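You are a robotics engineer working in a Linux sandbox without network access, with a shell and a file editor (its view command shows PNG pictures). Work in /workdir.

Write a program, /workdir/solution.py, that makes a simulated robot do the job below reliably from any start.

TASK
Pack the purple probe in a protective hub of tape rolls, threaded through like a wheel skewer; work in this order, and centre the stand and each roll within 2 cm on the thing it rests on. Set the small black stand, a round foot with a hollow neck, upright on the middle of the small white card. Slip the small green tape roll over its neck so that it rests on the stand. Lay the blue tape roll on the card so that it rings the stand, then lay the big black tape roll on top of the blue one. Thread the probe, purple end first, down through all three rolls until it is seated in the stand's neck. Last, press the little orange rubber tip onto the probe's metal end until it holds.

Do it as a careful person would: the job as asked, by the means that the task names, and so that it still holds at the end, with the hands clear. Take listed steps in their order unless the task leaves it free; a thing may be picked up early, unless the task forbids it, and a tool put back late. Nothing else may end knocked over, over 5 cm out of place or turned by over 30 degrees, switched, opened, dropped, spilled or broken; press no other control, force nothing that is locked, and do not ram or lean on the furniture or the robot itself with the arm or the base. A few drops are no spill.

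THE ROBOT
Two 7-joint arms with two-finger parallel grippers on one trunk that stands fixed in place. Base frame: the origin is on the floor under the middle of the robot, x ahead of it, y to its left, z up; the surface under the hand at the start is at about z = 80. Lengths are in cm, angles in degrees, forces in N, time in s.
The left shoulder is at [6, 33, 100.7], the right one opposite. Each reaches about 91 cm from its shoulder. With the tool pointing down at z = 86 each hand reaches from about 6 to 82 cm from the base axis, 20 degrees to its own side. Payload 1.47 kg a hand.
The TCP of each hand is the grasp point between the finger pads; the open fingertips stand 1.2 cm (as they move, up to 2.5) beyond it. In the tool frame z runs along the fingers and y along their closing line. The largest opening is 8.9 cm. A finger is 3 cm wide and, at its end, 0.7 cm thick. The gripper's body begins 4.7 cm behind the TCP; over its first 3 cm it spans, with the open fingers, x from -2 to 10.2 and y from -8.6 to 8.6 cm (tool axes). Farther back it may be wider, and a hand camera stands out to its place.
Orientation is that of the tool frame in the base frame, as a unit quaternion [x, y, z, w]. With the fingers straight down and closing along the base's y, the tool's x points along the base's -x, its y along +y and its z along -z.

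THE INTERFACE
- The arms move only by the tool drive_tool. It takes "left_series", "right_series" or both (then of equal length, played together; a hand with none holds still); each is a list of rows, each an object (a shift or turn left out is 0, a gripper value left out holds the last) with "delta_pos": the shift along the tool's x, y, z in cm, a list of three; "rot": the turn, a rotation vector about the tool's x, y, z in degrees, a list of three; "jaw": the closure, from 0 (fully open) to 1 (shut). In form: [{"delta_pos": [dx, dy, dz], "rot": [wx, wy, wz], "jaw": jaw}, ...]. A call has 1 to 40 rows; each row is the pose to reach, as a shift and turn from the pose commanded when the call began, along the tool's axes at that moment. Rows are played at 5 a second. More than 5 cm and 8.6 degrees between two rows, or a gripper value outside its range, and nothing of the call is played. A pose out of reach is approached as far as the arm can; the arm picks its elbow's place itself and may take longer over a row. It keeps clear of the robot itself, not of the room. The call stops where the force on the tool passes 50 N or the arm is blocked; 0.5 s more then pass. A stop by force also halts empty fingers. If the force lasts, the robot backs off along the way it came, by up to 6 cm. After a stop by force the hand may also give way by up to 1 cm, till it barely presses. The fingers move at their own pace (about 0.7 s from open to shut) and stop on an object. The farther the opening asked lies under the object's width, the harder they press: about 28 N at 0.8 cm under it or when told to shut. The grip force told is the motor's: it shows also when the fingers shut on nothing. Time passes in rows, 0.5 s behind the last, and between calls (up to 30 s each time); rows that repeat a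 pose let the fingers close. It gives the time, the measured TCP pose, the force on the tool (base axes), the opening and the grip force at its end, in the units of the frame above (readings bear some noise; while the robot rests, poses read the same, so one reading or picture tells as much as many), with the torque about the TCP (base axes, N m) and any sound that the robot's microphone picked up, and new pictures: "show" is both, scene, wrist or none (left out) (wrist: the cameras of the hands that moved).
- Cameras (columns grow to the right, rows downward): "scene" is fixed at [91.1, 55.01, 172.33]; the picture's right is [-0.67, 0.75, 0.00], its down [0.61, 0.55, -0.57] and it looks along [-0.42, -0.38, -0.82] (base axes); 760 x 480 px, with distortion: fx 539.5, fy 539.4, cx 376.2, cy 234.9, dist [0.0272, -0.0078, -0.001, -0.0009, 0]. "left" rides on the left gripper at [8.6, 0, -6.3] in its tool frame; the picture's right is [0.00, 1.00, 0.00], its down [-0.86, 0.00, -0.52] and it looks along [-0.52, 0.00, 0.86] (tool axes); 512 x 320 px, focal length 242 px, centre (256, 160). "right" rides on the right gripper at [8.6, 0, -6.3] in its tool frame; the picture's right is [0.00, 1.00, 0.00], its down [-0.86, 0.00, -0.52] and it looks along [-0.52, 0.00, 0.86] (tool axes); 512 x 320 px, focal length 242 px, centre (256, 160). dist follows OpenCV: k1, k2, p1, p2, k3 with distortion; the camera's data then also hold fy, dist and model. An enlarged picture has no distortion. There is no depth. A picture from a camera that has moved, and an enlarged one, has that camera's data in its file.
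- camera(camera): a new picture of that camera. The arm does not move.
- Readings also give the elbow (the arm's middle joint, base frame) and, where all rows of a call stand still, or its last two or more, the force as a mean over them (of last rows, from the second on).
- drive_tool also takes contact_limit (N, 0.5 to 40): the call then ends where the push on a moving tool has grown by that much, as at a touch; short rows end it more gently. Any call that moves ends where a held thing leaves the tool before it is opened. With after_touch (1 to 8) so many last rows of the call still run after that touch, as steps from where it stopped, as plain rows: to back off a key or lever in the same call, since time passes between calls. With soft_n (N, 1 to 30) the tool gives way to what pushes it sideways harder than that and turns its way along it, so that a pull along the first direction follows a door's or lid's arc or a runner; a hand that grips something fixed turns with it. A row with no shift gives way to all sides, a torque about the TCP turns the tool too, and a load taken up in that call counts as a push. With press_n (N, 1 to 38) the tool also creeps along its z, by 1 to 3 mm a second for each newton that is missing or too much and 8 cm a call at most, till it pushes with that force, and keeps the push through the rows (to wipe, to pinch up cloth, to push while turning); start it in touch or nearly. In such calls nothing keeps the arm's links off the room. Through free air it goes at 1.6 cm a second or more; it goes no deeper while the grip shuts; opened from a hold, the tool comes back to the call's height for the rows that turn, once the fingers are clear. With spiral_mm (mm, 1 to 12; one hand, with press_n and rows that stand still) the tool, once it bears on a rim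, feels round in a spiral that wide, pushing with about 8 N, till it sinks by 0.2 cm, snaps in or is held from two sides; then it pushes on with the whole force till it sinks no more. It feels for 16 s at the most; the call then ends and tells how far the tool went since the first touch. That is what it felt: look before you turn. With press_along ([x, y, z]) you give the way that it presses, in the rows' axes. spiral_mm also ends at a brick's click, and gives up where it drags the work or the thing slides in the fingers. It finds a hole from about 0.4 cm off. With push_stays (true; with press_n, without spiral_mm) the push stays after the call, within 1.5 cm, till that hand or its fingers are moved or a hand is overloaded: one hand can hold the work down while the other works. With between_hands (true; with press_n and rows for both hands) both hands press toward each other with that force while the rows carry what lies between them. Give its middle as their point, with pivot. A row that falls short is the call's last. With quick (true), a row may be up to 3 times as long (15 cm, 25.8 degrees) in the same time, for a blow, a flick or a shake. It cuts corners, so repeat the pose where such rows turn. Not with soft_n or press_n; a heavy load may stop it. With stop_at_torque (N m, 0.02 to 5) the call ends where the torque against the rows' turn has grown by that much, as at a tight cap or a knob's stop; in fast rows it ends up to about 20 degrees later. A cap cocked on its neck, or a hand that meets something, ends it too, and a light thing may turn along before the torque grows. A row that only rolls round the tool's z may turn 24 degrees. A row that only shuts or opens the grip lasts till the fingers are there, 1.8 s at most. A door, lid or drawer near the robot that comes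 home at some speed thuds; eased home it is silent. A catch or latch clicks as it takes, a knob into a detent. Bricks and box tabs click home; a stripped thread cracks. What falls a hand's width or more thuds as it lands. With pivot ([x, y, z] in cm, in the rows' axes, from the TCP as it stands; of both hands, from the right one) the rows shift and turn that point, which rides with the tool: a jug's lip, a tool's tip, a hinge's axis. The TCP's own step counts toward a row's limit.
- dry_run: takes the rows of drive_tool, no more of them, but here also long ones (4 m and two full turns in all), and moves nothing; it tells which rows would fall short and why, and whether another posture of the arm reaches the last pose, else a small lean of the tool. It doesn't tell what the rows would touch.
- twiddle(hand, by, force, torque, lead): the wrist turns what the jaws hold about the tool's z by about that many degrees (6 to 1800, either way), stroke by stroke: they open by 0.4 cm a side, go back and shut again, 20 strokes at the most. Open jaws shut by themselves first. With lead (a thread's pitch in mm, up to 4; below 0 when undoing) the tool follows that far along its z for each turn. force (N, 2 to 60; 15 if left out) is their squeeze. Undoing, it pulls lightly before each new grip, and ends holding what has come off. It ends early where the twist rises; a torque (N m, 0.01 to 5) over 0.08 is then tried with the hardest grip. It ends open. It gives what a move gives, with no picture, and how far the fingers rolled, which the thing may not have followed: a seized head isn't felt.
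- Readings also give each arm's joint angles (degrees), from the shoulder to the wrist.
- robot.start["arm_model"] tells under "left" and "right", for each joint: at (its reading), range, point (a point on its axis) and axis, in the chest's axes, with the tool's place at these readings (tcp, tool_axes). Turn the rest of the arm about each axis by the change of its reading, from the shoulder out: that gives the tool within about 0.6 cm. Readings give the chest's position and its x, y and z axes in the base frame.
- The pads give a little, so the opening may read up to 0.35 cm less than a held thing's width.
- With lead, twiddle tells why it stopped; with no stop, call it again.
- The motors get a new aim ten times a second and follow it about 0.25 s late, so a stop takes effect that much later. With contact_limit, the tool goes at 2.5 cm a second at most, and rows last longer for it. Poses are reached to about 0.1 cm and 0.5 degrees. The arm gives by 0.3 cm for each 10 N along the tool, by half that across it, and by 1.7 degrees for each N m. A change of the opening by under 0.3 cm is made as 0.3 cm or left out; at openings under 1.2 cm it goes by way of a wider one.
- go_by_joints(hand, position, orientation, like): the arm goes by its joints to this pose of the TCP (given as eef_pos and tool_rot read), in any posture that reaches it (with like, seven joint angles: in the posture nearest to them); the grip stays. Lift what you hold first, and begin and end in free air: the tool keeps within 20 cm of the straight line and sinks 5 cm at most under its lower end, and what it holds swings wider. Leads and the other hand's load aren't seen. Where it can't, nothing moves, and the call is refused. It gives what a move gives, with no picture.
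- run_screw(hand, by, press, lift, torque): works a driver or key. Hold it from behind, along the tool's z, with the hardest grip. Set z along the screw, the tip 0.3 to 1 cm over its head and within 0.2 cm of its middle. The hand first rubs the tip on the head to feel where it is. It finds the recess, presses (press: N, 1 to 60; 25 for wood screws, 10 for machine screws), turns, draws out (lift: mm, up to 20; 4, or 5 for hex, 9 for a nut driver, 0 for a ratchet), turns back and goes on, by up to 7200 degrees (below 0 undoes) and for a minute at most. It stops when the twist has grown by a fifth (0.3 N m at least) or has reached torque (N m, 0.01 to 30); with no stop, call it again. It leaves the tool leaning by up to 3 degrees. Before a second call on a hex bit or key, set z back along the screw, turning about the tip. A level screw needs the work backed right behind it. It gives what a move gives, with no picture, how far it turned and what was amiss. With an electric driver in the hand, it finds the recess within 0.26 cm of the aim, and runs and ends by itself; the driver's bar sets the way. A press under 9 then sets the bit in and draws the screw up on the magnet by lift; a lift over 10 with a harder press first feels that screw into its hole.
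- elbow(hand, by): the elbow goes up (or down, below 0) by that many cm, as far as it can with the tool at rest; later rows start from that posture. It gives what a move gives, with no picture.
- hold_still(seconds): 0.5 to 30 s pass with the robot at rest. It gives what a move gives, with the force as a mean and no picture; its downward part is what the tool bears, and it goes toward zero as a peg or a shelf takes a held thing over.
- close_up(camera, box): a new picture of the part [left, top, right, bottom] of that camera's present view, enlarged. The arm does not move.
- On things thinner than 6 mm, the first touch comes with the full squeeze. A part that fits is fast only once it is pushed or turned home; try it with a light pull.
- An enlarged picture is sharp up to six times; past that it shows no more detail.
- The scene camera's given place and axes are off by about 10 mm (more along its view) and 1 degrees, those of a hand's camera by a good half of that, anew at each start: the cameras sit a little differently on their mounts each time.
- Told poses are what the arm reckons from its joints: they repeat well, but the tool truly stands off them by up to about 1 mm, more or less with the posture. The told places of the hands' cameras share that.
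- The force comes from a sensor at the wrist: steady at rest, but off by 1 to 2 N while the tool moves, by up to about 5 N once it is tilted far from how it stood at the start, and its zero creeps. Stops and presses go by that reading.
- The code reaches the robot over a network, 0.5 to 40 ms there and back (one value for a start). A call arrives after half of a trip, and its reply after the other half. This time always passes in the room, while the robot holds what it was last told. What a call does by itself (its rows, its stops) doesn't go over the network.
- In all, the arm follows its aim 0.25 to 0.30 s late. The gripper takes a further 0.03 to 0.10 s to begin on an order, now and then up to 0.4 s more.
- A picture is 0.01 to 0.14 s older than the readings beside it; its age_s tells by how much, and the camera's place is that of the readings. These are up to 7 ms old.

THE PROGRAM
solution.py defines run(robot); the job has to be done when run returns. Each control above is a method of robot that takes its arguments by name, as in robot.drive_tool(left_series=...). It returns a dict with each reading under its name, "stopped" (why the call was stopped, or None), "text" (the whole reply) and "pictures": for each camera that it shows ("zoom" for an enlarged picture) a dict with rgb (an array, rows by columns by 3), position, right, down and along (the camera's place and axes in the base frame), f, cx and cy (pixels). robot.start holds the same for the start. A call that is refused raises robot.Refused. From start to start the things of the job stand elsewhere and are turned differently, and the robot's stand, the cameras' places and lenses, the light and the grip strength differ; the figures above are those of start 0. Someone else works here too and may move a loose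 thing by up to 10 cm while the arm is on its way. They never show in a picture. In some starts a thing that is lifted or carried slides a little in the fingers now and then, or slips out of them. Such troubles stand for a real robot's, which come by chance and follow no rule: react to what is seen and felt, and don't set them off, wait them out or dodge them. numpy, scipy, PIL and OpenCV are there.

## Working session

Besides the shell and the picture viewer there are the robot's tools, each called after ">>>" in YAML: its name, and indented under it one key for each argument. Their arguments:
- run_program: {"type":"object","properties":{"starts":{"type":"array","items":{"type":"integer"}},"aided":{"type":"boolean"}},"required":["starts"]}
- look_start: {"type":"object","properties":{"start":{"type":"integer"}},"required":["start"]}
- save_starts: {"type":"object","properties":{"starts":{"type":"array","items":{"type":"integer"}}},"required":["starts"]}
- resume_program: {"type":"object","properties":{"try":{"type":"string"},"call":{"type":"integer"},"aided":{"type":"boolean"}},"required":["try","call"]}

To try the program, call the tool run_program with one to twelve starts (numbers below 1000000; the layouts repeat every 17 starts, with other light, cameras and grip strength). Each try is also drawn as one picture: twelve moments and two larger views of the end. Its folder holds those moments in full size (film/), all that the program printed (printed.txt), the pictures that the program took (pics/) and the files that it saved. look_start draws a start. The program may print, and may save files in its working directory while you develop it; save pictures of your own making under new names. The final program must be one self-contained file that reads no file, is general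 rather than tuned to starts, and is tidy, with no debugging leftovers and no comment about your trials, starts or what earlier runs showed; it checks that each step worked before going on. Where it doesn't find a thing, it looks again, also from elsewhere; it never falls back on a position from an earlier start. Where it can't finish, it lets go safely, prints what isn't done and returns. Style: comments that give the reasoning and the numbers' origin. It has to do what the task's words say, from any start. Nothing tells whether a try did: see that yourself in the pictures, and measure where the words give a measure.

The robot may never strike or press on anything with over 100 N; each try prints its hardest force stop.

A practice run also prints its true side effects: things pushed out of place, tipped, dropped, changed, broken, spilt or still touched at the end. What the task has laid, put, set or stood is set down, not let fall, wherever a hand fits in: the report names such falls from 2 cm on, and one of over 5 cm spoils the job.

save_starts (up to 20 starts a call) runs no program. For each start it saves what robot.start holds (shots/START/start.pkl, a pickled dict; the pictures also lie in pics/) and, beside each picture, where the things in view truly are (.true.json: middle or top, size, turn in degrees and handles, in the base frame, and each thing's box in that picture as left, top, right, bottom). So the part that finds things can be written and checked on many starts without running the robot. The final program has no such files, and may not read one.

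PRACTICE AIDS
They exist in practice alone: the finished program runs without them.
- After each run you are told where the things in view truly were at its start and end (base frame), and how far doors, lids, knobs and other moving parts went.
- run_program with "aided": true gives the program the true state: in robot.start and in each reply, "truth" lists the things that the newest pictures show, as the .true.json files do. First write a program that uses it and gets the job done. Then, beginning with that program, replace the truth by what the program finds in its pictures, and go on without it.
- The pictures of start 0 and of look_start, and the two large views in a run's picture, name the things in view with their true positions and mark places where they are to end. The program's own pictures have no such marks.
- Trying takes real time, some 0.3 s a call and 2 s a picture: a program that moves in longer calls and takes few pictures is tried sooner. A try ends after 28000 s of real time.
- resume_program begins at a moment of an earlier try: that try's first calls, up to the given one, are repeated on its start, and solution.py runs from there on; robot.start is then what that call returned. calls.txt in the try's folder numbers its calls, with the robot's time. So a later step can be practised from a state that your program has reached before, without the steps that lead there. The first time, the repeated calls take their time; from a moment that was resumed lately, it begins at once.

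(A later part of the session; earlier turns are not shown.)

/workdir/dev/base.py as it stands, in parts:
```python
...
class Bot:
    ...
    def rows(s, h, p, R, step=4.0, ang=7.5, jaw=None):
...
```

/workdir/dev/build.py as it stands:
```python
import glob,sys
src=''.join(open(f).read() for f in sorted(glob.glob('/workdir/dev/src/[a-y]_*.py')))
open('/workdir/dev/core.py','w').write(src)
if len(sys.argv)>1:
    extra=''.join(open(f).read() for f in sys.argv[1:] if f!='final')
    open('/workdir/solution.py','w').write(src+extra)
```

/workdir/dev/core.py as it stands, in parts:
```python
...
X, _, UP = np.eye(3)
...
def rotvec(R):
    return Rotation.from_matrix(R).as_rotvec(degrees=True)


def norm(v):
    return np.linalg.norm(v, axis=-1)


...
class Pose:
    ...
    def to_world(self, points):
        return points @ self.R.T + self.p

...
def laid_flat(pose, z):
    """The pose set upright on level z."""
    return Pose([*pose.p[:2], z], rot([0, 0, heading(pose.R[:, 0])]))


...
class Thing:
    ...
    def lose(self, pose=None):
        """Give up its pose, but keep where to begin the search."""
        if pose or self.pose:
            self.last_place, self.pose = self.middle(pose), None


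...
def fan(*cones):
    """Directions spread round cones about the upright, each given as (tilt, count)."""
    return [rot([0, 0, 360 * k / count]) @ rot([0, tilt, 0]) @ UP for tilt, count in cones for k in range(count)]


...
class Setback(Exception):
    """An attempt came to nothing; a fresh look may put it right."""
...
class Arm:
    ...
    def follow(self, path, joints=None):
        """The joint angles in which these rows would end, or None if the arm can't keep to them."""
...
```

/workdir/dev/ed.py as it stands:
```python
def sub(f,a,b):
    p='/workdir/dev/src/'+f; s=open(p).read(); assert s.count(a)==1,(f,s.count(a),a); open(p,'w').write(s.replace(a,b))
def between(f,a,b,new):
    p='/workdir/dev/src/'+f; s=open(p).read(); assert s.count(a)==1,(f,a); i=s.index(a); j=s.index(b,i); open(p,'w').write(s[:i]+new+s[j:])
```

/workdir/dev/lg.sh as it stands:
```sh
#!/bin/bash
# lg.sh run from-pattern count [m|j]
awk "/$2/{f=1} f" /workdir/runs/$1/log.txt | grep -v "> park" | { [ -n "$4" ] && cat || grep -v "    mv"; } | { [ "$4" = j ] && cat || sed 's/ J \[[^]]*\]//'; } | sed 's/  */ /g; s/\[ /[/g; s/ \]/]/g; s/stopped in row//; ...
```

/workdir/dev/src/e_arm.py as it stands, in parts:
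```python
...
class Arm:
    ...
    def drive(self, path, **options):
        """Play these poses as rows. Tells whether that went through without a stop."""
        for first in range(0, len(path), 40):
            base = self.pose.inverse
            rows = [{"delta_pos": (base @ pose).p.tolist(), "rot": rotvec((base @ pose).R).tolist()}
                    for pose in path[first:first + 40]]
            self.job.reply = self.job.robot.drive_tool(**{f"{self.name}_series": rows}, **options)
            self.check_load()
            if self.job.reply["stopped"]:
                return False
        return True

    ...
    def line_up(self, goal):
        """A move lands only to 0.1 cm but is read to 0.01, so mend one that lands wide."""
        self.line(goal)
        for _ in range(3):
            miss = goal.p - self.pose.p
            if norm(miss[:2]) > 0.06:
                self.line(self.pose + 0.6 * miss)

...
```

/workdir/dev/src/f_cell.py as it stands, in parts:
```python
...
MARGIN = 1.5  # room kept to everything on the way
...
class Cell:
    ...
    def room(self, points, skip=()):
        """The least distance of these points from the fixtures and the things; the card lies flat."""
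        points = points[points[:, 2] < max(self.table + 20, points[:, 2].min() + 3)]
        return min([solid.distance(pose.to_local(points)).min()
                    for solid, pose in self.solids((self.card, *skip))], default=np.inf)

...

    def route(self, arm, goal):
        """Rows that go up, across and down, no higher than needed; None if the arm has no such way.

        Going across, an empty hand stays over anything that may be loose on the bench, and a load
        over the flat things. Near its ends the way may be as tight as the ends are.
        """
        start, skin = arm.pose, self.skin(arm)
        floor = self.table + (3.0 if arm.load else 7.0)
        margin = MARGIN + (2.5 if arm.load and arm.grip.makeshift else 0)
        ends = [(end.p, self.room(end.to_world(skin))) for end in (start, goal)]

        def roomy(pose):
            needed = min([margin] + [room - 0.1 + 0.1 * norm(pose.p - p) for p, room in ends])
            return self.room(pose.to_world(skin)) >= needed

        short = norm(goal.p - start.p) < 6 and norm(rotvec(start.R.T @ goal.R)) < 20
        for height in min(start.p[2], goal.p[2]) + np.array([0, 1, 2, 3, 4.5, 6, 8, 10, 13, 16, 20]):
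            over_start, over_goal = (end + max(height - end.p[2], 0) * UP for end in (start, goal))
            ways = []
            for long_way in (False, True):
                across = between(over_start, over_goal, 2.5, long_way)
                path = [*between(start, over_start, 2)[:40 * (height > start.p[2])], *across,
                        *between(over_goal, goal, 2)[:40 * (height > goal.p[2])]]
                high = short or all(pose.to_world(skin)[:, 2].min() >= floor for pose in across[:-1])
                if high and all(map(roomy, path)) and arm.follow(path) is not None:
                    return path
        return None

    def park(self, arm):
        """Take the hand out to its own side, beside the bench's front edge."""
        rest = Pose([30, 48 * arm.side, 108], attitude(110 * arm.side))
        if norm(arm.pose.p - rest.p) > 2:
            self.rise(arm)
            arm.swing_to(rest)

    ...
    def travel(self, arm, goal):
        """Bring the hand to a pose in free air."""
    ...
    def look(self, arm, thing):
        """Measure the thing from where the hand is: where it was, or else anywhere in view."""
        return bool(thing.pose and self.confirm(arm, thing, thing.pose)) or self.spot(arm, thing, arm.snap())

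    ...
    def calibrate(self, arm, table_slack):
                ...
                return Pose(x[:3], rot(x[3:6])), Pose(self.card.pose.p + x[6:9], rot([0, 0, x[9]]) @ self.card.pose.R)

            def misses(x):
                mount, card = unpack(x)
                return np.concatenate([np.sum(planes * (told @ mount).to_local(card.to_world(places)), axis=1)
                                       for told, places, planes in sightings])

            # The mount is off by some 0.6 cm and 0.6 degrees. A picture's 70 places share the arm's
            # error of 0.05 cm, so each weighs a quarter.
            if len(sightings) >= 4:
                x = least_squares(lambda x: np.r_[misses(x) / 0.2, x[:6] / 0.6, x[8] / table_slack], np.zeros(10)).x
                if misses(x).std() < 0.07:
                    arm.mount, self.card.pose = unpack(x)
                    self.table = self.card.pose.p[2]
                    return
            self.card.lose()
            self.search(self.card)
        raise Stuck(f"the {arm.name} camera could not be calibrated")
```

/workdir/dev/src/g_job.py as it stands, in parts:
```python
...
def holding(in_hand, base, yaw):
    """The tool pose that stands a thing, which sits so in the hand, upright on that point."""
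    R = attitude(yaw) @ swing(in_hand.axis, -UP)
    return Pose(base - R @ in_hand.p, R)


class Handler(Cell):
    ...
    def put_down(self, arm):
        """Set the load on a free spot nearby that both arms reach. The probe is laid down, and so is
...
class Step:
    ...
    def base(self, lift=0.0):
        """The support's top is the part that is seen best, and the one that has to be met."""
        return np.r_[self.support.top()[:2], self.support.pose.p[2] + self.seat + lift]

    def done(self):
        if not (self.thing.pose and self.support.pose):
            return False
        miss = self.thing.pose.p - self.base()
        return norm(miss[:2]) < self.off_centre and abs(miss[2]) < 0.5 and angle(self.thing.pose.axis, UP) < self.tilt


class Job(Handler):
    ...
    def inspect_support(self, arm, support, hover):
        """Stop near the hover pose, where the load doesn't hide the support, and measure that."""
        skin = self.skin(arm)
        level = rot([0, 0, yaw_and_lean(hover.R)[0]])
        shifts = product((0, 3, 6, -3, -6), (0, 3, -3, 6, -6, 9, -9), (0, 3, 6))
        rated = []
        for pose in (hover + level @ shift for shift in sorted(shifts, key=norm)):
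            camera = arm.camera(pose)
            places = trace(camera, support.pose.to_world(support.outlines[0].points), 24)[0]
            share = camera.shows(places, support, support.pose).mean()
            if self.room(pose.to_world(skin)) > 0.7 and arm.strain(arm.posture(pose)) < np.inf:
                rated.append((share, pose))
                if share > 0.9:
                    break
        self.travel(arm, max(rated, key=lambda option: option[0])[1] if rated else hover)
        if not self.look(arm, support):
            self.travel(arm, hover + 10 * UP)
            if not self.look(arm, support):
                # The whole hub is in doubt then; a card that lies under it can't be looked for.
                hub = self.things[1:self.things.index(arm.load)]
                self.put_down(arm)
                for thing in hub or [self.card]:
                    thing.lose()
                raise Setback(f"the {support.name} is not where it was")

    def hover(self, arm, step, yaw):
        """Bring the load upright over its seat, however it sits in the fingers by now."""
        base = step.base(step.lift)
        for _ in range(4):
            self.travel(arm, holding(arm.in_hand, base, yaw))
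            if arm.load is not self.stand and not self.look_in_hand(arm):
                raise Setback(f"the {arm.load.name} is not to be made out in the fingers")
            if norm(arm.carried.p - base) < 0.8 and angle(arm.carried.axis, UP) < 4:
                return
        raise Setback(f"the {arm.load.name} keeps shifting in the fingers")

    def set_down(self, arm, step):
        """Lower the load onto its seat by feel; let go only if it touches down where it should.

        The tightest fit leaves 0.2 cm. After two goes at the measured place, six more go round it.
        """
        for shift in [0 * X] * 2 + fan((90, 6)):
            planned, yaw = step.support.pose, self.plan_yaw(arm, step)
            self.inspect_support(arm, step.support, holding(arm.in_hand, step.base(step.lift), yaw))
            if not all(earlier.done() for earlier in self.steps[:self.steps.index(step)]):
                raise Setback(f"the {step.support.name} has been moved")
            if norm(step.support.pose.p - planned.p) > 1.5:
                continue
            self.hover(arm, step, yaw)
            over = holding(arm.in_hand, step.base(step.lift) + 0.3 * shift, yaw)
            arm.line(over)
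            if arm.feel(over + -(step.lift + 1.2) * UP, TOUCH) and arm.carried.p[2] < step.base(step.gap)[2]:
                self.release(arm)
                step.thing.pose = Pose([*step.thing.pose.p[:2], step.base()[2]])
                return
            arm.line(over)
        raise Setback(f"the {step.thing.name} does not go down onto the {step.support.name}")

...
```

```bash
cd /workdir/dev; python3 - <<'EOF'
from ed import *
sub('e_arm.py','''        """Play these poses as rows. Tells whether that went through without a stop."""
        for first''','''        """Play these poses as rows. Tells whether that went through without a stop.

        The arm takes 0.7 s to come to rest and a picture may be 0.14 s old, while a call waits only
        0.5 s; so the last row is held for two more.
        """
        path = path + path[-1:] * 2
        for first''')
sub('f_cell.py','''        for _ in range(3):
            self.card.pose = laid_flat(self.card.pose, self.table)''','''        for tolerance in (0.06, 0.1, 0.15):
            self.card.pose = laid_flat(self.card.pose, self.table)''')
sub('f_cell.py','''            # error of 0.05 cm, so each weighs a quarter.
''','''            # error of 0.05 cm, so each weighs a quarter. Larger misses mean that the card was moved.
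''')
sub('f_cell.py','misses(x).std() < 0.07','misses(x).std() < tolerance')
EOF
cd ..; cat runs/027_start0/printed.txt | head -40; dev/lg.sh 027_start0 "FORCED DROP rubber" 130 m | grep -v "examine rubber\|agree"
```

```text
FORCED DROP stand at 5.7
dropped; trying again
set the stand on the card: done
FORCED DROP green roll at 9.4
dropped; trying again
slip the green roll over its neck: done
FORCED DROP blue roll at 7.7
dropped; trying again
lay the blue roll round the stand: done
FORCED DROP black roll at 13.6
dropped; trying again
lay the black roll on the blue one: done
FORCED DROP probe at 4.3
dropped; trying again
seat the probe in the neck: done
FORCED DROP rubber tip at 13.4
dropped; trying again
press the rubber tip onto the probe: not yet
the blue roll has been moved; trying again
the blue roll could not be taken; trying again
the blue roll could not be taken; trying again
the blue roll could not be taken; trying again
the blue roll could not be taken; trying again
the blue roll could not be taken; trying again
the blue roll could not be taken; trying again
the blue roll could not be taken; trying again
the blue roll could not be taken; trying again
the blue roll could not be taken; trying again
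the blue roll could not be taken; trying again
the blue roll could not be taken; trying again
Stopped: too many attempts came to nothing.
Not done: lay the blue roll round the stand; lay the black roll on the blue one; seat the probe in the neck; press the rubber tip onto the probe.
c260 FORCED DROP rubber tip 13.4
c261 mv r 2 [56.45 7.91 98.59] w 3.04 F [0.4 -0.5 -0.5] 
c261 < press_on RAISED Setback('dropped')
c261 > search rubber tip
c262 mv r 4 [55. 7.87 106.02] w 3.04 F [0.5 -0.6 0.3] 
c263 mv r 0 [29.96 -47.96 107.94] w 3.04 F [0.3 -0.1 -0.2] 
c264 mv l 19 [52.49 7.91 108.03] w 3.17 F [0.6 0.4 -0.5] 
c266 mv l 2 [53.07 10.12 106.18] w 3.17 F [0.2 -0.1 -0.5] 
c269 mv l 7 [42.79 13.11 101.7] w 3.17 F [0.1 -0.2 -0.7] 
c272 mv l 2 [42.79 13.08 106.03] w 3.17 F [0.1 0. -0.7] 
c273 mv l 0 [48.87 -2.35 106.07] w 3.17 F [-0.1 0.2 -0.5] 
c274 mv l 2 [48.85 -2.43 101.22] w 3.17 F [-0.3 0. -0.2] 
c277 mv l 12 [65.13 7.28 104.94] w 3.17 F [0. 0.4 -0.5] 
c280 mv l 7 [58.5 23.16 102.66] w 3.17 F [0.2 0.4 -0.5] 
c282 -> True
c282 > pick rubber tip 
c282 > plan_grasp rubber tip 
c282 < plan_grasp RAISED NoRoom('there is no room for the hand')
c282 < pick RAISED NoRoom('there is no room for the hand')
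c282 > set_aside rubber tip
c282 > pick rubber tip
c282 > plan_grasp rubber tip 
c282 < plan_grasp RAISED NoRoom('there is no room for the hand')
c282 < pick RAISED NoRoom('there is no room for the hand')
c282 > set_aside probe 
c282 > pick probe
c282 > plan_grasp probe 
c282 grasp right [55.39 8.24 89.53] -204.51702343418958 [0. 65. 0.] 8.1 2.6 cpu 4.3
c283 mv l 2 [54.97 23.3 106.] w 3.17 F [-0.1 0.4 -0.1] 
c284 mv l 0 [30.01 48.02 108.02] w 3.17 F [0.2 0.2 0.] 
c285 mv r 0 [48.51 11.39 106.02] w 3.04 F [0.3 -0.2 -0.7] 
c286 mv r 6 [48.32 11.49 93.06] w 3.04 F [0. 0.1 -0.3] 
c287 mv r 2 [48.41 11.42 93.08] w 2.64 F [0. -0.3 -0.4] 
c288 v104 confirm probe q 0.83 [56.39 7.41 87.25] tilt 0.0 ERR [0.09 -0.19 -0.05] ttilt 0
c288 v104 confirm probe q 0.83 [56.39 7.41 87.25] tilt 0.0 ERR [0.09 -0.19 -0.05] ttilt 0
c288 v104 confirm probe q 0.83 [56.39 7.41 87.25] tilt 0.0 ERR [0.09 -0.19 -0.05] ttilt 0
c288 v104 confirm probe q 0.83 [56.39 7.41 87.25] tilt 0.0 ERR [0.09 -0.19 -0.05] ttilt 0
c288 v104 confirm probe q 0.84 [56.39 7.41 87.25] tilt 0.0 ERR [0.09 -0.19 -0.05] ttilt 0
c288 v104 confirm probe q 0.84 [56.47 7.36 87.08] tilt 0.9 ERR [0.17 -0.24 -0.22] ttilt 0
c289 mv r 3 contact=5 [51.77 9.51 91.3] w 2.64 F [0.1 -0.3 -0.7] 
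c290 v105 confirm probe q 0.79 [56.37 7.43 87.25] tilt 0.0 ERR [0.07 -0.17 -0.05] ttilt 0
c290 v105 confirm probe q 0.79 [56.37 7.43 87.25] tilt 0.0 ERR [0.07 -0.17 -0.05] ttilt 0
c290 v105 confirm probe q 0.79 [56.37 7.43 87.25] tilt 0.0 ERR [0.07 -0.17 -0.05] ttilt 0
c290 v105 confirm probe q 0.80 [56.37 7.43 87.25] tilt 0.0 ERR [0.07 -0.17 -0.05] ttilt 0
c290 v105 confirm probe q 0.80 [56.37 7.43 87.25] tilt 0.0 ERR [0.07 -0.17 -0.05] ttilt 0
c290 v105 confirm probe q 0.80 [56.37 7.43 87.25] tilt 0.0 ERR [0.07 -0.17 -0.05] ttilt 0
c290 v105 confirm probe q 0.80 [56.37 7.43 87.25] tilt 0.0 ERR [0.07 -0.17 -0.05] ttilt 0
c290 v105 confirm probe q 0.81 [56.43 7.41 87.14] tilt 0.3 ERR [0.13 -0.19 -0.16] ttilt 0
c290 > grab right probe 
c291 mv r 17 contact=5 [55.3 7.93 89.56] w 2.64 F [0.1 0. -0.2] 
c292 mv r 2 [55.29 7.93 89.55] w 1.56 F [0. 0. -0.5] 
c293 mv r 3 [55.28 7.91 90.58] w 1.56 F [0.3 0. -1.] 
c293 -> True
c294 mv r 7 [55.26 7.87 99.6] w 1.56 F [0. -0.3 -1.6] 
c294 > put_down right
c295 mv r 17 [45.26 -8.35 86.29] w 1.56 F [0.4 -0.8 -0.5] 
c296 mv r 20 contact=3.0 [45.34 -8.33 82.93] w 1.56 F [-0.2 -0.4 0.1]  16  TOUCH
c296 > release right
c297 mv r 2 [45.34 -8.33 82.93] w 3.12 F [0.2 -0.5 -0.2] 
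c298 mv r 7 [48.64 -10.26 91.17] w 3.17 F [0.4 -0.4 -0.4] 
c298 > search probe
c299 mv r 10 [39.11 -7.34 108.1] w 3.12 F [-0.3 -0.4 -0.6] 
c300 > examine probe 
c301 mv r 2 [37.98 -5.69 106.17] w 3.12 F [-0.1 -0.7 -0.4] 
c304 mv r 19 [34.58 -16.42 102.68] w 3.12 F [0.4 -0.8 -0.6] 
c307 mv r 2 [34.54 -16.42 106.04] w 3.17 F [0. -0.6 -0.5] 
c308 mv r 0 [51.2 -18.32 106.04] w 3.12 F [0.8 -0.3 -0.6] 
c309 mv r 3 [51.1 -18.33 100.89] w 3.12 F [0.5 -0.7 -0.6] 
c312 mv r 10 [52.1 -2.32 104.1] w 3.12 F [0.4 -0.8 -0.4] 
c315 mv r 8 [34.53 0.15 104.67] w 3.12 F [0.5 -1. -0.7] 
c317 v116 examine probe q 0.74 [43.7 -6.6 80.77] tilt 90.2 ERR [-0. -0.1 -0.03] ttilt 90
c317 v116 examine probe q 0.75 [43.7 -6.6 80.77] tilt 90.2 ERR [0. -0.1 -0.03] ttilt 90
c317 v116 examine probe q 0.65 [40.55 -4.8 80.77] tilt 89.9 ERR [-3.15 1.7 -0.03] ttilt 90
c317 v116 examine probe q 0.64 [40.55 -4.8 80.77] tilt 89.9 ERR [-3.15 1.7 -0.03] ttilt 90
c317 -> True
c317 > set_aside rubber tip 
c317 > pick rubber tip
c317 > search rubber tip
c318 mv r 0 [29.97 -47.99 107.99] w 3.12 F [0.2 -0.6 -0.4] 
c319 mv l 18 [53.12 10.15 108.13] w 3.17 F [0.1 0.3 -0.8] 
c321 mv l 1 [53.03 10.07 106.19] w 3.17 F [-0.3 0. -0.6] 
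c324 mv l 7 [42.78 12.95 101.71] w 3.17 F [0.1 0. -0.8] 
c327 mv l 2 [42.74 12.98 105.99] w 3.17 F [-0.1 0.2 -0.8] 
c328 mv l 0 [48.83 -2.59 106.04] w 3.17 F [0.3 -0.1 -0.4] 
c329 mv l 2 [48.72 -2.54 101.28] w 3.17 F [-0.4 -0.3 -0.7] 
c332 mv l 12 [65.09 7. 104.84] w 3.17 F [0.4 0. 0.] 
c335 mv l 8 [58.42 23.13 102.75] w 3.17 F [0.2 -0.1 -0.5] 
c337 -> True
c337 > plan_grasp rubber tip 
c337 < plan_grasp RAISED NoRoom('there is no room for the hand')
c337 < pick RAISED NoRoom('there is no room for the hand')
c337 > set_aside black roll 
c337 > pick black roll
c337 > plan_grasp black roll 
c337 grasp left [52.33 10.8 87.29] -128.17605229447568 [-0. 0.02 -0.] 3.45 4.2 cpu 5.5
c338 mv l 13 [52.3 10.82 98.15] w 3.17 F [0.4 -0.4 -0.5] 
c339 mv l 2 [52.3 10.82 98.14] w 4.15 F [0.1 0. -0.5] 
c340 v128 confirm black roll q 0.89 [55.97 7.89 84.9] tilt 0.0 ERR [-0.03 0.09 -0.1] ttilt 0
c340 v128 confirm black roll q 0.89 [55.97 7.9 84.9] tilt 0.3 ERR [-0.03 0.1 -0.1] ttilt 0
c341 mv l 6 contact=5 [52.35 10.67 90.56] w 4.15 F [-0.1 0.1 -0.4] 
c342 v129 confirm black roll q 0.85 [55.97 7.86 84.89] tilt 0.0 ERR [-0.03 0.06 -0.11] ttilt 0
c342 v129 confirm black roll q 0.87 [55.97 7.87 84.89] tilt 0.3 ERR [-0.03 0.07 -0.11] ttilt 0
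c342 > grab left black roll 
c343 mv l 14 contact=5 [52.35 10.75 87.3] w 4.15 F [0. -0.1 -0.5] 
c344 mv l 2 [52.34 10.74 87.31] w 2.21 F [-0.6 -0.3 -0.2] 
c345 mv l 3 [52.35 10.77 88.28] w 2.21 F [0.1 0.1 -3.] 
c345 -> True
c345 > put_down left
```

```bash
cd /workdir; dev/lg.sh 027_start0 "c345 > put_down" 400 m | grep -v "examine rubber\|agree" | awk '{k=$1" "$2" "$3" "$4} k!=p{print} {p=k}' | head -150; grep -n "examine rubber" runs/027_start0/log.txt | grep fit | cut -c1-170 | awk 'NR%4==1' | head
```

```text
c345 > put_down left
c346 mv l 14 [41.03 26.68 88.21] w 2.21 F [0.1 -0.2 -3.] 
c347 mv l 20 contact=3.0 [40.98 26.79 84.75] w 2.21 F [0.2 0.1 -2.8]  16  TOUCH
c347 > release left
c348 mv l 2 [40.99 26.8 84.75] w 2.95 F [0. 0. -0.3] 
c349 mv l 6 [41.01 26.84 93.73] w 2.95 F [0. 0. -0.7] 
c349 > search black roll
c350 mv l 7 [39.15 22.74 108.1] w 2.95 F [0. 0.1 -1.] 
c352 v131 confirm black roll q 0.99 [43.51 22.93 82.42] tilt 0.0 ERR [0.11 0.13 0.02] ttilt 0
c352 > set_aside rubber tip 
c352 > pick rubber tip
c352 > search rubber tip
c353 mv l 8 [53.06 10.05 108.16] w 2.95 F [0.1 0.4 -0.7] 
c355 mv l 1 [52.97 9.93 106.17] w 2.95 F [0.4 0.1 -0.4] 
c358 mv l 7 [42.96 12.81 101.62] w 2.95 F [0.1 -0.2 -0.7] 
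c361 mv l 2 [42.91 12.8 106.08] w 2.95 F [0.1 0.1 -1.] 
c362 mv l 0 [48.82 -2.73 105.95] w 2.95 F [-0.4 0. -1.3] 
c363 mv l 2 [48.78 -2.55 101.31] w 2.95 F [-0.1 0.1 -0.4] 
c366 mv l 12 [65.02 6.93 104.86] w 2.95 F [-0.2 0.2 -0.7] 
c369 mv l 7 [58.52 22.95 102.63] w 2.95 F [0. 0.1 -0.8] 
c371 -> True
c371 > plan_grasp rubber tip 
c371 grasp left [57.2 10.91 86.62] -136.5481039441761 [-14.3 6.53 0.] 0.8 2.55 cpu 0.5
c372 mv l 11 [55.07 11.71 94.69] w 2.95 F [0. 0.2 -0.6] 
c373 mv l 2 [55.07 11.71 94.69] w 2.56 F [0. 0.2 -0.6] 
c374 v143 confirm rubber tip q 1.00 [57.17 10.1 84.3] tilt 107.7 ERR [0.07 0.1 0.1] ttilt 113
c375 mv l 5 contact=5 [56.65 11.16 88.78] w 2.56 F [0.1 0.2 -0.7] 
c376 v144 confirm rubber tip q 1.00 [57.17 10.09 84.29] tilt 107.7 ERR [0.07 0.09 0.09] ttilt 113
c376 > grab left rubber tip 
c377 mv l 10 contact=5 [57.22 10.87 86.56] w 2.56 F [0.1 0.1 -0.7] 
c378 mv l 2 [57.23 10.87 86.57] w 1.51 F [0. 0.1 -0.5] 
c379 mv l 3 [57.17 10.89 87.6] w 1.51 F [-0.2 0. -0.8] 
c379 -> True
c379 > put_down left
c380 mv l 16 [43.13 -16.28 86.72] w 1.51 F [-0.2 0.1 -0.7] 
c381 mv l 20 contact=3.0 [43.11 -16.32 83.4] w 1.51 F [-0.1 -0.1 -0.2]  15  TOUCH
c381 > release left
c382 mv l 2 [43.11 -16.32 83.39] w 3.12 F [-0.1 0. -0.8] 
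c383 mv l 7 [39.81 -18.21 91.62] w 3.12 F [-0.5 -0.1 -0.8] 
c383 > search rubber tip
c384 mv l 6 [39.77 -18.16 105.88] w 3.12 F [-0.1 0.1 -0.7] 
c385 mv l 0 [29.99 47.96 107.95] w 3.12 F [0. 0.2 -0.5] 
c386 mv r 14 [39.2 -16.37 108.13] w 3.12 F [0.7 -1.3 -0.7] 
c388 mv r 1 [38.84 -16.47 106.27] w 3.12 F [0.2 -1.1 -0.3] 
c391 mv r 0 [29.88 -17.8 105.99] w 3.12 F [-0.1 -0.6 -0.3] 
c392 mv r 2 [29.86 -17.76 102.67] w 3.12 F [0.1 -0.7 -0.5] 
c395 mv r 8 [46. -24.43 105.13] w 3.12 F [1.2 -1.1 -0.2] 
c398 mv r 8 [51.86 -7.89 103.16] w 3.12 F [0.4 -1.1 0.5] 
c401 mv r 13 [34.47 -7.42 103.29] w 3.12 F [1.1 -0.7 -0.5] 
c403 -> True
c403 > pick black roll 
c403 > plan_grasp black roll 
c403 grasp left [39.23 21.25 84.8] -248.63140087600664 [-0. 0. 0.] 3.45 4.2 cpu 1.3
c404 mv r 2 [34.42 -7.42 106.01] w 3.12 F [0.7 -0.6 -0.3] 
c405 mv r 0 [30. -48.04 108.03] w 3.12 F [0.7 -0.8 -0.1] 
c406 mv l 13 [39.3 21.14 95.77] w 3.12 F [-0.1 0.3 -0.2] 
c407 mv l 2 [39.21 21.21 95.77] w 4.2 F [0. 0.1 -0.5] 
c408 v156 confirm black roll q 0.94 [43.41 22.89 82.4] tilt 0.0 ERR [0.01 0.09 -0.] ttilt 0
c409 mv l 6 contact=5 [39.17 21.27 88.11] w 4.2 F [0. 0.1 -0.5] 
c410 v157 confirm black roll q 0.92 [43.4 22.93 82.39] tilt 0.0 ERR [0. 0.13 -0.01] ttilt 0
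c410 > grab left black roll 
c411 mv l 14 contact=5 [39.18 21.19 84.74] w 4.2 F [0. 0. -0.3] 
c412 mv l 2 [39.13 21.16 84.73] w 2.21 F [-0.4 0.6 -0.4] 
c413 mv l 3 [39.12 21.23 85.76] w 2.21 F [0. 0. -2.9] 
c413 -> True
c413 > set_down left 
c413 > plan_yaw left 
c413 -> 105
c413 > inspect_support left blue roll 
c414 mv l 11 [56.44 11.14 97.38] w 2.21 F [-0.1 0. -2.7] 
c415 v158 confirm blue roll q 0.03 [55.69 8.19 81.3] tilt 0.0 ERR [5.89 13.39 -0.] ttilt 1
c417 mv l 4 [51.4 6.55 101.25] w 2.21 F [-0.1 0.2 -3.] 
c418 v160 confirm blue roll q 0.04 [55.47 7.97 81.3] tilt 0.0 ERR [5.67 13.17 -0.] ttilt 1
c420 v162 confirm blue roll q 0.99 [49.82 -5.05 81.27] tilt 0.0 ERR [0.02 0.15 -0.03] ttilt 1
c420 < set_down RAISED Setback('the blue roll has been moved')
c420 > put_down left
c421 mv l 9 [39.28 20.38 88.27] w 2.21 F [-0.4 0.3 -3.1] 
c422 mv l 21 contact=3.0 [39.45 20.35 84.77] w 2.21 F [0.1 0.2 -2.2]  17  TOUCH
c422 > release left
c423 mv l 2 [39.39 20.41 84.75] w 2.95 F [0. 0.1 -0.6] 
c424 mv l 7 [39.39 20.42 93.76] w 2.95 F [0.1 0.1 -0.5] 
c424 > search black roll
c425 mv l 10 [39.25 22.8 108.14] w 2.95 F [0.2 0.1 -0.9] 
c427 v164 confirm black roll q 1.00 [43.67 22.59 82.41] tilt 0.0 ERR [0.07 0.09 0.01] ttilt 0
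c427 > pick blue roll 
c427 > plan_grasp blue roll 
c427 grasp right [46. -2.59 84.31] -122.79091953238019 [0. 0. 0.] 2.95 4.0 cpu 1.3
c428 mv l 0 [30. 48.02 107.98] w 2.95 F [0.2 0. -0.4] 
c429 mv r 20 [45.98 -2.57 95.11] w 3.12 F [0.5 -1.2 -1.] 
c430 mv r 2 [45.99 -2.57 95.13] w 4.04 F [0.3 -0.8 -0.8] 
c431 v165 confirm blue roll q 1.00 [49.87 -5.38 81.26] tilt 0.0 ERR [0.07 -0.18 -0.04] ttilt 1
c432 mv r 7 contact=5 [46.09 -2.89 87.21] w 4.04 F [0. -0.9 1.]  7  TOUCH
c433 v166 confirm blue roll q 0.90 [49.85 -5.38 81.25] tilt 0.0 ERR [0.05 -0.18 -0.05] ttilt 1
c433 > grab right blue roll 
c434 mv r 12 contact=5 [46.11 -2.88 87.21] w 4.04 F [-0.3 -0.9 0.1]  2  TOUCH
c435 mv r 2 [46.12 -2.87 87.21] w 4.04 F [0.1 -0.9 0.3] 
c435 -> False
c436 mv r 7 [46.04 -2.91 96.2] w 4.04 F [0.5 -0.8 -0.3] 
c436 > plan_grasp blue roll 
c436 grasp right [53.83 -7.59 84.29] -119.02062969211136 [0. 0.02 -0.] 2.95 4.0 cpu 1.3
c437 mv r 4 [53.81 -7.46 95.11] w 4.04 F [0.2 -0.4 0.] 
c438 mv r 2 [53.89 -7.59 95.09] w 4.04 F [0.4 -0.8 -0.5] 
c439 v167 confirm blue roll q 0.99 [49.85 -5.4 81.24] tilt 0.0 ERR [0.05 -0.2 -0.06] ttilt 1
c440 mv r 7 contact=5 [53.82 -7.51 87.18] w 4.04 F [-0.2 -0.9 0.8]  7  TOUCH
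c441 v168 confirm blue roll q 0.90 [49.86 -5.43 81.25] tilt 0.0 ERR [0.06 -0.23 -0.05] ttilt 1
c441 > grab right blue roll 
c442 mv r 12 contact=5 [53.84 -7.51 87.19] w 4.04 F [0.2 -0.5 0.]  3  TOUCH
c443 mv r 2 [53.75 -7.6 87.18] w 4.04 F [-0.1 -0.9 -0.3] 
c443 -> False
c444 mv r 7 [53.76 -7.63 96.14] w 4.04 F [0. -0.9 -0.7] 
c444 > plan_grasp blue roll 
c444 grasp right [47.26 -1.69 84.29] -145.2083010665673 [0.01 0.03 -0.] 2.95 4.0 cpu 1.1
c445 mv r 4 [47.21 -1.64 95.12] w 4.04 F [0.2 -0.7 -0.3] 
c446 mv r 2 [47.26 -1.68 95.11] w 4.04 F [0.3 -0.9 -0.3] 
c447 v169 confirm blue roll q 0.99 [49.84 -5.39 81.24] tilt 0.0 ERR [0.04 -0.19 -0.06] ttilt 1
c448 mv r 7 contact=5 [47.35 -1.62 87.2] w 4.04 F [0.1 -0.8 0.4]  7  TOUCH
c449 v170 confirm blue roll q 0.88 [49.85 -5.39 81.24] tilt 0.0 ERR [0.05 -0.19 -0.06] ttilt 1
c449 > grab right blue roll 
c450 mv r 12 contact=5 [47.33 -1.61 87.2] w 4.04 F [0.6 -0.8 0.2]  3  TOUCH
c451 mv r 2 [47.32 -1.62 87.2] w 4.04 F [0.6 -1. 0.1] 
c451 -> False
c452 mv r 7 [47.26 -1.67 96.23] w 4.04 F [0.1 -0.8 -0.7] 
c452 > plan_grasp blue roll 
c452 grasp right [49.09 -0.9 84.29] -170.38935991010095 [0.04 0.03 0.] 2.95 4.0 cpu 1.2
c453 mv r 4 [49.11 -0.86 95.02] w 4.04 F [0.4 -0.5 -0.2] 
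c454 mv r 2 [49.09 -0.86 95.03] w 4.04 F [0.4 -1.3 -0.3] 
c455 v171 confirm blue roll q 0.99 [49.86 -5.36 81.22] tilt 0.1 ERR [0.06 -0.16 -0.08] ttilt 1
c456 mv r 7 contact=5 [49.15 -0.83 87.21] w 4.04 F [0.1 -1. 0.3]  7  TOUCH
c457 v172 confirm blue roll q 0.89 [49.83 -5.39 81.23] tilt 0.1 ERR [0.03 -0.19 -0.07] ttilt 1
c457 > grab right blue roll 
c458 mv r 12 contact=5 [49.13 -0.83 87.2] w 4.04 F [0.3 -0.7 -0.5]  3  TOUCH
c459 mv r 2 [49.13 -0.84 87.21] w 4.04 F [0.3 -0.7 0.1] 
c459 -> False
c460 mv r 7 [49.06 -0.86 96.26] w 4.04 F [0.1 -0.7 -0.5] 
c460 < pick RAISED Setback('the blue roll could not be taken')
c460 > search blue roll
c461 mv r 6 [45.69 -5.53 108.1] w 4.04 F [-0.2 -1.2 -0.6] 
c463 v174 confirm blue roll q 1.00 [49.86 -5.35 81.29] tilt 0.0 ERR [0.06 -0.15 -0.01] ttilt 1
c463 > pick blue roll 
c463 > plan_grasp blue roll 
c463 grasp right [50.99 -0.95 84.33] -194.42572457770387 [-0. 0. -0.] 2.95 4.0 cpu 1.2
c464 mv r 6 [50.91 -0.9 95.15] w 4.04 F [0.5 -1.3 -0.3] 
c465 mv r 2 [50.97 -0.97 95.16] w 4.04 F [0.7 -1. -0.2] 
c466 v175 confirm blue roll q 0.99 [49.85 -5.36 81.26] tilt 0.0 ERR [0.05 -0.16 -0.04] ttilt 1
c467 mv r 7 contact=5 [50.99 -0.89 87.19] w 4.04 F [0.5 -1.1 1.1]  7  TOUCH
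c468 v176 confirm blue roll q 0.87 [49.82 -5.36 81.26] tilt 0.0 ERR [0.02 -0.16 -0.04] ttilt 1
c468 > grab right blue roll 
c469 mv r 12 contact=5 [51. -0.85 87.18] w 4.04 F [0.7 -1.3 0.2]  3  TOUCH
c470 mv r 2 [51. -0.88 87.22] w 4.04 F [0.5 -0.8 -0.4] 
c470 -> False
458: 512.0 c282   fit v103 examine rubber tip q 0.91 [57.18 10.1  84.31] tilt 108.9 moved [-0.02 -0.01  0.07] ERR [0.08 0.1  0.11] ttilt 115
544: 617.0 c337   fit v127 examine rubber tip q 0.94 [57.18 10.1  84.3 ] tilt 108.8 moved [-0.  0. -0.] ERR [0.08 0.1  0.1 ] ttilt 114
594: 679.1 c371   fit v142 examine rubber tip q 0.97 [57.18 10.09 84.3 ] tilt 107.6 moved [ 0.   -0.    0.01] ERR [0.08 0.09 0.1 ] ttilt 113
634: 737.5 c403   fit v155 examine rubber tip q 1.00 [ 43.08 -16.29  80.75] tilt 89.4 moved [ 0. -0. -0.] ERR [-0.02 -0.09 -0.05] ttilt 90
```

```bash
cd /workdir/dev; python3 - <<'EOF'
from ed import *
between('f_cell.py','    def route(self, arm, goal):','    def park(self, arm):','''    def route(self, arm, goal):
        """Rows that go up, across and down, no higher than needed; None if the arm has no such way.

        Going across, an empty hand stays over anything that may be loose on the bench, and a load
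        over the flat things. Near its ends the way may be as tight as the ends are; but it goes
        across with less than the full margin only for a short hop, or from under an overhang.
        """
        start, skin = arm.pose, self.skin(arm)
        floor = self.table + (3.0 if arm.load else 7.0)
        margin = MARGIN + (2.5 if arm.load and arm.grip.makeshift else 0)
        ends = [(end.p, self.room(end.to_world(skin))) for end in (start, goal)]

        def roomy(poses, least):
            for pose in poses:
                needed = min([margin] + [room - 0.1 + 0.1 * norm(pose.p - p) for p, room in ends])
                if self.room(pose.to_world(skin)) < max(needed, least):
                    return False
            return True

        short = norm(goal.p - start.p) < 6 and norm(rotvec(start.R.T @ goal.R)) < 20
        heights = min(start.p[2], goal.p[2]) + np.array([0, 1, 2, 3, 4.5, 6, 8, 10, 13, 16, 20])
        for least, height, long_way in product([margin, 0.1][short:], heights, (False, True)):
            over_start, over_goal = (end + max(height - end.p[2], 0) * UP for end in (start, goal))
            up = between(start, over_start, 2) if height > start.p[2] else []
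            across = between(over_start, over_goal, 2.5, long_way)
            down = between(over_goal, goal, 2) if height > goal.p[2] else []
            high = short or all(pose.to_world(skin)[:, 2].min() >= floor for pose in across[:-1])
            if (high and roomy([over_start, *across], least) and roomy(up + down, -np.inf)
                    and arm.follow(up + across + down) is not None):
                return up + across + down
        return None

''')
sub('g_job.py','''        """Stop near the hover pose, where the load doesn't hide the support, and measure that."""''',
'''        """Stop near the hover pose, where the load doesn't hide the support, and measure that.
        Tells whether it was found, from there or from higher up."""''')
between('g_job.py','''        if not self.look(arm, support):
            self.travel(arm, hover + 10 * UP)''','    def hover(self','''        if self.look(arm, support):
            return True
        self.travel(arm, hover + 10 * UP)
        return self.look(arm, support)

''')
sub('g_job.py','''            self.inspect_support(arm, step.support, holding(arm.in_hand, step.base(step.lift), yaw))
            if not all(earlier.done() for earlier in self.steps[:self.steps.index(step)]):
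                raise Setback(f"the {step.support.name} has been moved")
''','''            found = self.inspect_support(arm, step.support, holding(arm.in_hand, step.base(step.lift), yaw))
            if not (found and all(other.done() for other in earlier)):
                # The whole hub is in doubt then; a card that lies under it can't be looked for.
                self.put_down(arm)
                for thing in [other.thing for other in earlier] or [self.card]:
                    thing.lose()
                raise Setback(f"the {step.support.name} is not where it was")
''')
sub('g_job.py','''        for shift in [0 * X] * 2 + fan((90, 6)):
            planned, yaw''','''        earlier = self.steps[:self.steps.index(step)]
        for shift in [0 * X] * 2 + fan((90, 6)):
            planned, yaw''')
EOF
cat ed.py; sed -n '/def inspect_support/,/def nudge/p' src/g_job.py; cat x_drop.py drop.json
```

```text
def sub(f,a,b):
    p='/workdir/dev/src/'+f; s=open(p).read(); assert s.count(a)==1,(f,s.count(a),a); open(p,'w').write(s.replace(a,b))
def between(f,a,b,new):
    p='/workdir/dev/src/'+f; s=open(p).read(); assert s.count(a)==1,(f,a); i=s.index(a); j=s.index(b,i); open(p,'w').write(s[:i]+new+s[j:])
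    def inspect_support(self, arm, support, hover):
        """Stop near the hover pose, where the load doesn't hide the support, and measure that.
        Tells whether it was found, from there or from higher up."""
        skin = self.skin(arm)
        level = rot([0, 0, yaw_and_lean(hover.R)[0]])
        shifts = product((0, 3, 6, -3, -6), (0, 3, -3, 6, -6, 9, -9), (0, 3, 6))
        rated = []
        for pose in (hover + level @ shift for shift in sorted(shifts, key=norm)):
            camera = arm.camera(pose)
            places = trace(camera, support.pose.to_world(support.outlines[0].points), 24)[0]
            share = camera.shows(places, support, support.pose).mean()
            if self.room(pose.to_world(skin)) > 0.7 and arm.strain(arm.posture(pose)) < np.inf:
                rated.append((share, pose))
                if share > 0.9:
                    break
        self.travel(arm, max(rated, key=lambda option: option[0])[1] if rated else hover)
        if self.look(arm, support):
            return True
        self.travel(arm, hover + 10 * UP)
        return self.look(arm, support)

    def hover(self, arm, step, yaw):
        """Bring the load upright over its seat, however it sits in the fingers by now."""
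        base = step.base(step.lift)
        for _ in range(4):
            self.travel(arm, holding(arm.in_hand, base, yaw))
            if arm.load is not self.stand and not self.look_in_hand(arm):
                raise Setback(f"the {arm.load.name} is not to be made out in the fingers")
            if norm(arm.carried.p - base) < 0.8 and angle(arm.carried.axis, UP) < 4:
                return
        raise Setback(f"the {arm.load.name} keeps shifting in the fingers")

    def set_down(self, arm, step):
        """Lower the load onto its seat by feel; let go only if it touches down where it should.

        The tightest fit leaves 0.2 cm. After two goes at the measured place, six more go round it.
        """
        earlier = self.steps[:self.steps.index(step)]
        for shift in [0 * X] * 2 + fan((90, 6)):
            planned, yaw = step.support.pose, self.plan_yaw(arm, step)
            found = self.inspect_support(arm, step.support, holding(arm.in_hand, step.base(step.lift), yaw))
            if not (found and all(other.done() for other in earlier)):
                # The whole hub is in doubt then; a card that lies under it can't be looked for.
                self.put_down(arm)
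                for thing in [other.thing for other in earlier] or [self.card]:
                    thing.lose()
                raise Setback(f"the {step.support.name} is not where it was")
            if norm(step.support.pose.p - planned.p) > 1.5:
                continue
            self.hover(arm, step, yaw)
            over = holding(arm.in_hand, step.base(step.lift) + 0.3 * shift, yaw)
            arm.line(over)
            if arm.feel(over + -(step.lift + 1.2) * UP, TOUCH) and arm.carried.p[2] < step.base(step.gap)[2]:
                self.release(arm)
                step.thing.pose = Pose([*step.thing.pose.p[:2], step.base()[2]])
                return
            arm.line(over)
        raise Setback(f"the {step.thing.name} does not go down onto the {step.support.name}")

    def nudge(self, step):

# forced drops near the hub (development only)
_DROP=__import__('json').load(open('/workdir/dev/drop.json'))
_hover=Job.hover; _done=set()
def _hover2(s,arm,step,yaw):
    th=step.thing
    if th.name not in _done and th.name in _DROP:
        _done.add(th.name)
        rs=np.random.RandomState(int(abs(s.robot.start['left_eef_pos'][0]*1000+s.robot.start['right_eef_pos'][1]*100))%100000+len(th.name)*7+_DROP['seed'])
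        d=rs.uniform(*_DROP[th.name]); a=rs.uniform(0,6.28)
        goal=holding(arm.in_hand,step.base(step.lift)+d*np.array([np.cos(a),np.sin(a),0]),yaw)
        s.travel(arm,goal+UP*0.0) if arm.strain(arm.posture(goal))<np.inf else s.travel(arm,holding(arm.in_hand,step.base(step.lift),yaw))
        print('FORCED DROP %s at %.1f'%(th.name,d)); _p('FORCED DROP',th.name,'%.1f'%d)
        th.lose(arm.carried); arm.load=None; arm.jaw(min(arm.width+1.5,8.9))
        raise Setback('dropped')
    return _hover(s,arm,step,yaw)
Job.hover=_hover2
{"seed":1,"blue roll":[5,12],"probe":[3,12],"rubber tip":[9,14],"green roll":[5,10],"stand":[5,10],"black roll":[10,14]}
```

```bash
cd /workdir/dev; python3 build.py hook.py x_drop.py
```

```text
(no output)
```

>>> run_program:
  starts: [0,15,8]
  aided: true

```text
start 0: the program crashed; ended at 5 s after 4 calls; force stops 0; side effects: none; picture: runs/029_start0/film.png
truly, at the start (base frame, cm): probe stand middle [69.8, 9.5, 82.7], turned -131.0 degrees; test log card middle [55.7, 7.7, 80.0], turned 77.0 degrees; insulating tape middle [49.7, 24.5, 80.9], turned 8.0 degrees; masking tape middle [60.2, 51.9, 81.2], turned -163.0 degrees; duct tape middle [45.9, -38.3, 82.4], turned 58.0 degrees; touch probe middle [45.6, -10.0, 80.8], turned -90.0 degrees; probe stand well top [69.8, 9.5, 80.8], turned -131.0 degrees; rubber tip middle [63.0, -2.0, 81.1], turned -90.0 degrees; meter switch middle [71.3, -16.7, 85.7], turned to 60.0 degrees (shut 0.0, open 60.0); log button middle [68.7, -23.5, 85.2], slid to -0.0 (shut 0.0, open 0.4)
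truly, at the end (base frame, cm): probe stand middle [69.8, 9.5, 82.7], turned -131.0 degrees; test log card middle [55.7, 7.7, 80.0], turned 77.0 degrees; insulating tape middle [49.7, 24.5, 80.9], turned 8.0 degrees; masking tape middle [60.2, 51.9, 81.2], turned -163.0 degrees; duct tape middle [45.9, -38.3, 82.4], turned 58.0 degrees; touch probe middle [45.6, -10.0, 80.8], turned -90.0 degrees; probe stand well top [69.8, 9.5, 80.8], turned -131.0 degrees
truly, parts that move: meter switch turns from 0 (shut) to 60 (open) degrees: 60 at the start, 60 to 60 on the way, 60 at the end; log button slides from 0 (shut) to 4 (open) mm: -0 at the start, -0 to -0 on the way, -0 at the end
Not done: set the stand on the card; slip the green roll over its neck; lay the blue roll round the stand; lay the black roll on the blue one; seat the probe in the neck; press the rubber tip onto the probe.
Traceback (most recent call last):
  File "solution.py", line 1671, in run
    try: _run(_Robot(robot))
         ~~~~^^^^^^^^^^^^^^^
  File "solution.py", line 1582, in run
    job.work()
    ~~~~~~~~^^
  File "solution.py", line 1550, in work
    self.survey()
    ~~~~~~~~~~~^^
  File "solution.py", line 1050, in survey
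    if not any(map(self.find_fixtures, chain(self.arms, self.lookouts()))):
           ~~~^^^^^^^^^^^^^^^^^^^^^^^^^^^^^^^^^^^^^^^^^^^^^^^^^^^^^^^^^^^^
  File "solution.py", line 962, in lookouts
    if arm.strain(arm.posture(pose)) < 4 and self.visit(arm, pose):
                                             ~~~~~~~~~~^^^^^^^^^^^
  File "solution.py", line 904, in visit
    self.travel(arm, goal)
    ~~~~~~~~~~~^^^^^^^^^^^
  File "solution.py", line 891, in travel
    path = self.route(arm, goal)
  File "solution.py", line 861, in route
    for least, height, long_way in product([margin, 0.1][short:], heights, (False, True)):
                                           ~~~~~~~~~~~~~^^^^^^^^
TypeError: slice indices must be integers or None or have an __index__ method

start 15: the program crashed; ended at 5 s after 4 calls; force stops 0; side effects: none; picture: runs/029_start15/film.png
truly, at the start (base frame, cm): probe stand middle [76.4, 7.5, 82.7], turned 11.0 degrees; test log card middle [50.7, 18.1, 80.0], turned 47.0 degrees; insulating tape middle [48.9, 3.0, 80.9], turned 66.0 degrees; masking tape middle [58.4, 36.5, 81.2], turned -29.0 degrees; duct tape middle [59.9, -44.7, 82.4], turned -157.0 degrees; touch probe middle [50.6, -15.0, 80.8], turned -90.0 degrees; probe stand well top [76.4, 7.5, 80.8], turned 11.0 degrees; rubber tip middle [68.0, -7.0, 81.1], turned -90.0 degrees; plus jog button middle [74.2, 32.3, 85.6], slid to -0.0 (shut 0.0, open 0.4); minus jog button middle [74.2, 36.3, 85.6], slid to -0.0 (shut 0.0, open 0.4); stop knob middle [79.3, 29.9, 87.9], slid to 0.0 (shut 0.0, open 0.8); sweep button middle [74.2, 40.7, 85.6], slid to -0.0 (shut 0.0, open 0.4)
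truly, at the end (base frame, cm): probe stand middle [76.4, 7.5, 82.7], turned 11.0 degrees; test log card middle [50.7, 18.1, 80.0], turned 47.0 degrees; insulating tape middle [48.9, 3.0, 80.9], turned 66.0 degrees; masking tape middle [58.4, 36.5, 81.2], turned -29.0 degrees; duct tape middle [59.9, -44.7, 82.4], turned -157.0 degrees; touch probe middle [50.6, -15.0, 80.8], turned -90.0 degrees; probe stand well top [76.4, 7.5, 80.8], turned 11.0 degrees
truly, parts that move: plus jog button slides from 0 (shut) to 4 (open) mm: -0 at the start, -0 to -0 on the way, -0 at the end; minus jog button slides from 0 (shut) to 4 (open) mm: -0 at the start, -0 to -0 on the way, -0 at the end; stop knob slides from 0 (shut) to 8 (open) mm: 0 at the start, 0 to 0 on the way, 0 at the end; sweep button slides from 0 (shut) to 4 (open) mm: -0 at the start, -0 to -0 on the way, -0 at the end
Not done: set the stand on the card; slip the green roll over its neck; lay the blue roll round the stand; lay the black roll on the blue one; seat the probe in the neck; press the rubber tip onto the probe.
Traceback (most recent call last):
  File "solution.py", line 1671, in run
    try: _run(_Robot(robot))
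         ~~~~^^^^^^^^^^^^^^^
  File "solution.py", line 1582, in run
    job.work()
    ~~~~~~~~^^
  File "solution.py", line 1550, in work
    self.survey()
    ~~~~~~~~~~~^^
  File "solution.py", line 1050, in survey
    if not any(map(self.find_fixtures, chain(self.arms, self.lookouts()))):
           ~~~^^^^^^^^^^^^^^^^^^^^^^^^^^^^^^^^^^^^^^^^^^^^^^^^^^^^^^^^^^^^
  File "solution.py", line 962, in lookouts
    if arm.strain(arm.posture(pose)) < 4 and self.visit(arm, pose):
                                             ~~~~~~~~~~^^^^^^^^^^^
  File "solution.py", line 904, in visit
    self.travel(arm, goal)
    ~~~~~~~~~~~^^^^^^^^^^^
  File "solution.py", line 891, in travel
    path = self.route(arm, goal)
  File "solution.py", line 861, in route
    for least, height, long_way in product([margin, 0.1][short:], heights, (False, True)):
                                           ~~~~~~~~~~~~~^^^^^^^^
TypeError: slice indices must be integers or None or have an __index__ method

start 8: the program crashed; ended at 5 s after 4 calls; force stops 0; side effects: none; picture: runs/029_start8/film.png
truly, at the start (base frame, cm): probe stand middle [75.1, -7.0, 82.7], turned 80.0 degrees; test log card middle [56.0, 23.0, 80.0], turned 97.0 degrees; insulating tape middle [56.2, 12.5, 80.9], turned -169.0 degrees; masking tape middle [51.2, 43.7, 81.2], turned 15.0 degrees; duct tape middle [53.8, -44.5, 82.4], turned -139.0 degrees; touch probe middle [50.6, -10.0, 80.8], turned -90.0 degrees; probe stand well top [75.1, -7.0, 80.8], turned 80.0 degrees; rubber tip middle [68.0, -2.0, 81.1], turned -90.0 degrees
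truly, at the end (base frame, cm): probe stand middle [75.1, -7.0, 82.7], turned 80.0 degrees; test log card middle [56.0, 23.0, 80.0], turned 97.0 degrees; insulating tape middle [56.2, 12.5, 80.9], turned -169.0 degrees; masking tape middle [51.2, 43.7, 81.2], turned 15.0 degrees; duct tape middle [53.8, -44.5, 82.4], turned -139.0 degrees; touch probe middle [50.6, -10.0, 80.8], turned -90.0 degrees; probe stand well top [75.1, -7.0, 80.8], turned 80.0 degrees
Not done: set the stand on the card; slip the green roll over its neck; lay the blue roll round the stand; lay the black roll on the blue one; seat the probe in the neck; press the rubber tip onto the probe.
Traceback (most recent call last):
  File "solution.py", line 1671, in run
    try: _run(_Robot(robot))
         ~~~~^^^^^^^^^^^^^^^
  File "solution.py", line 1582, in run
    job.work()
    ~~~~~~~~^^
  File "solution.py", line 1550, in work
    self.survey()
    ~~~~~~~~~~~^^
  File "solution.py", line 1050, in survey
    if not any(map(self.find_fixtures, chain(self.arms, self.lookouts()))):
           ~~~^^^^^^^^^^^^^^^^^^^^^^^^^^^^^^^^^^^^^^^^^^^^^^^^^^^^^^^^^^^^
  File "solution.py", line 962, in lookouts
    if arm.strain(arm.posture(pose)) < 4 and self.visit(arm, pose):
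                                             ~~~~~~~~~~^^^^^^^^^^^
  File "solution.py", line 904, in visit
    self.travel(arm, goal)
    ~~~~~~~~~~~^^^^^^^^^^^
  File "solution.py", line 891, in travel
    path = self.route(arm, goal)
  File "solution.py", line 861, in route
    for least, height, long_way in product([margin, 0.1][short:], heights, (False, True)):
                                           ~~~~~~~~~~~~~^^^^^^^^
TypeError: slice indices must be integers or None or have an __index__ method
```

```bash
cd /workdir/dev; python3 - <<'EOF'
from ed import *
sub('f_cell.py','product([margin, 0.1][short:], heights, (False, True))','product([0.1] if short else [margin, 0.1], heights, (False, True))')
EOF
python3 build.py hook.py x_drop.py; wc src/* core.py; python3 -m pyflakes core.py 2>&1 | head
```

```text
   120    471   3593 src/a_geometry.py
   154   1249   8444 src/b_things.py
   161    985   8020 src/c_vision.py
   131    873   6939 src/d_spot.py
   230   1285  10635 src/e_arm.py
   325   2247  17923 src/f_cell.py
   467   2910  23752 src/g_job.py
  1588  10020  79306 core.py
  3176  20040 158612 total
python3.13: No module named pyflakes
```

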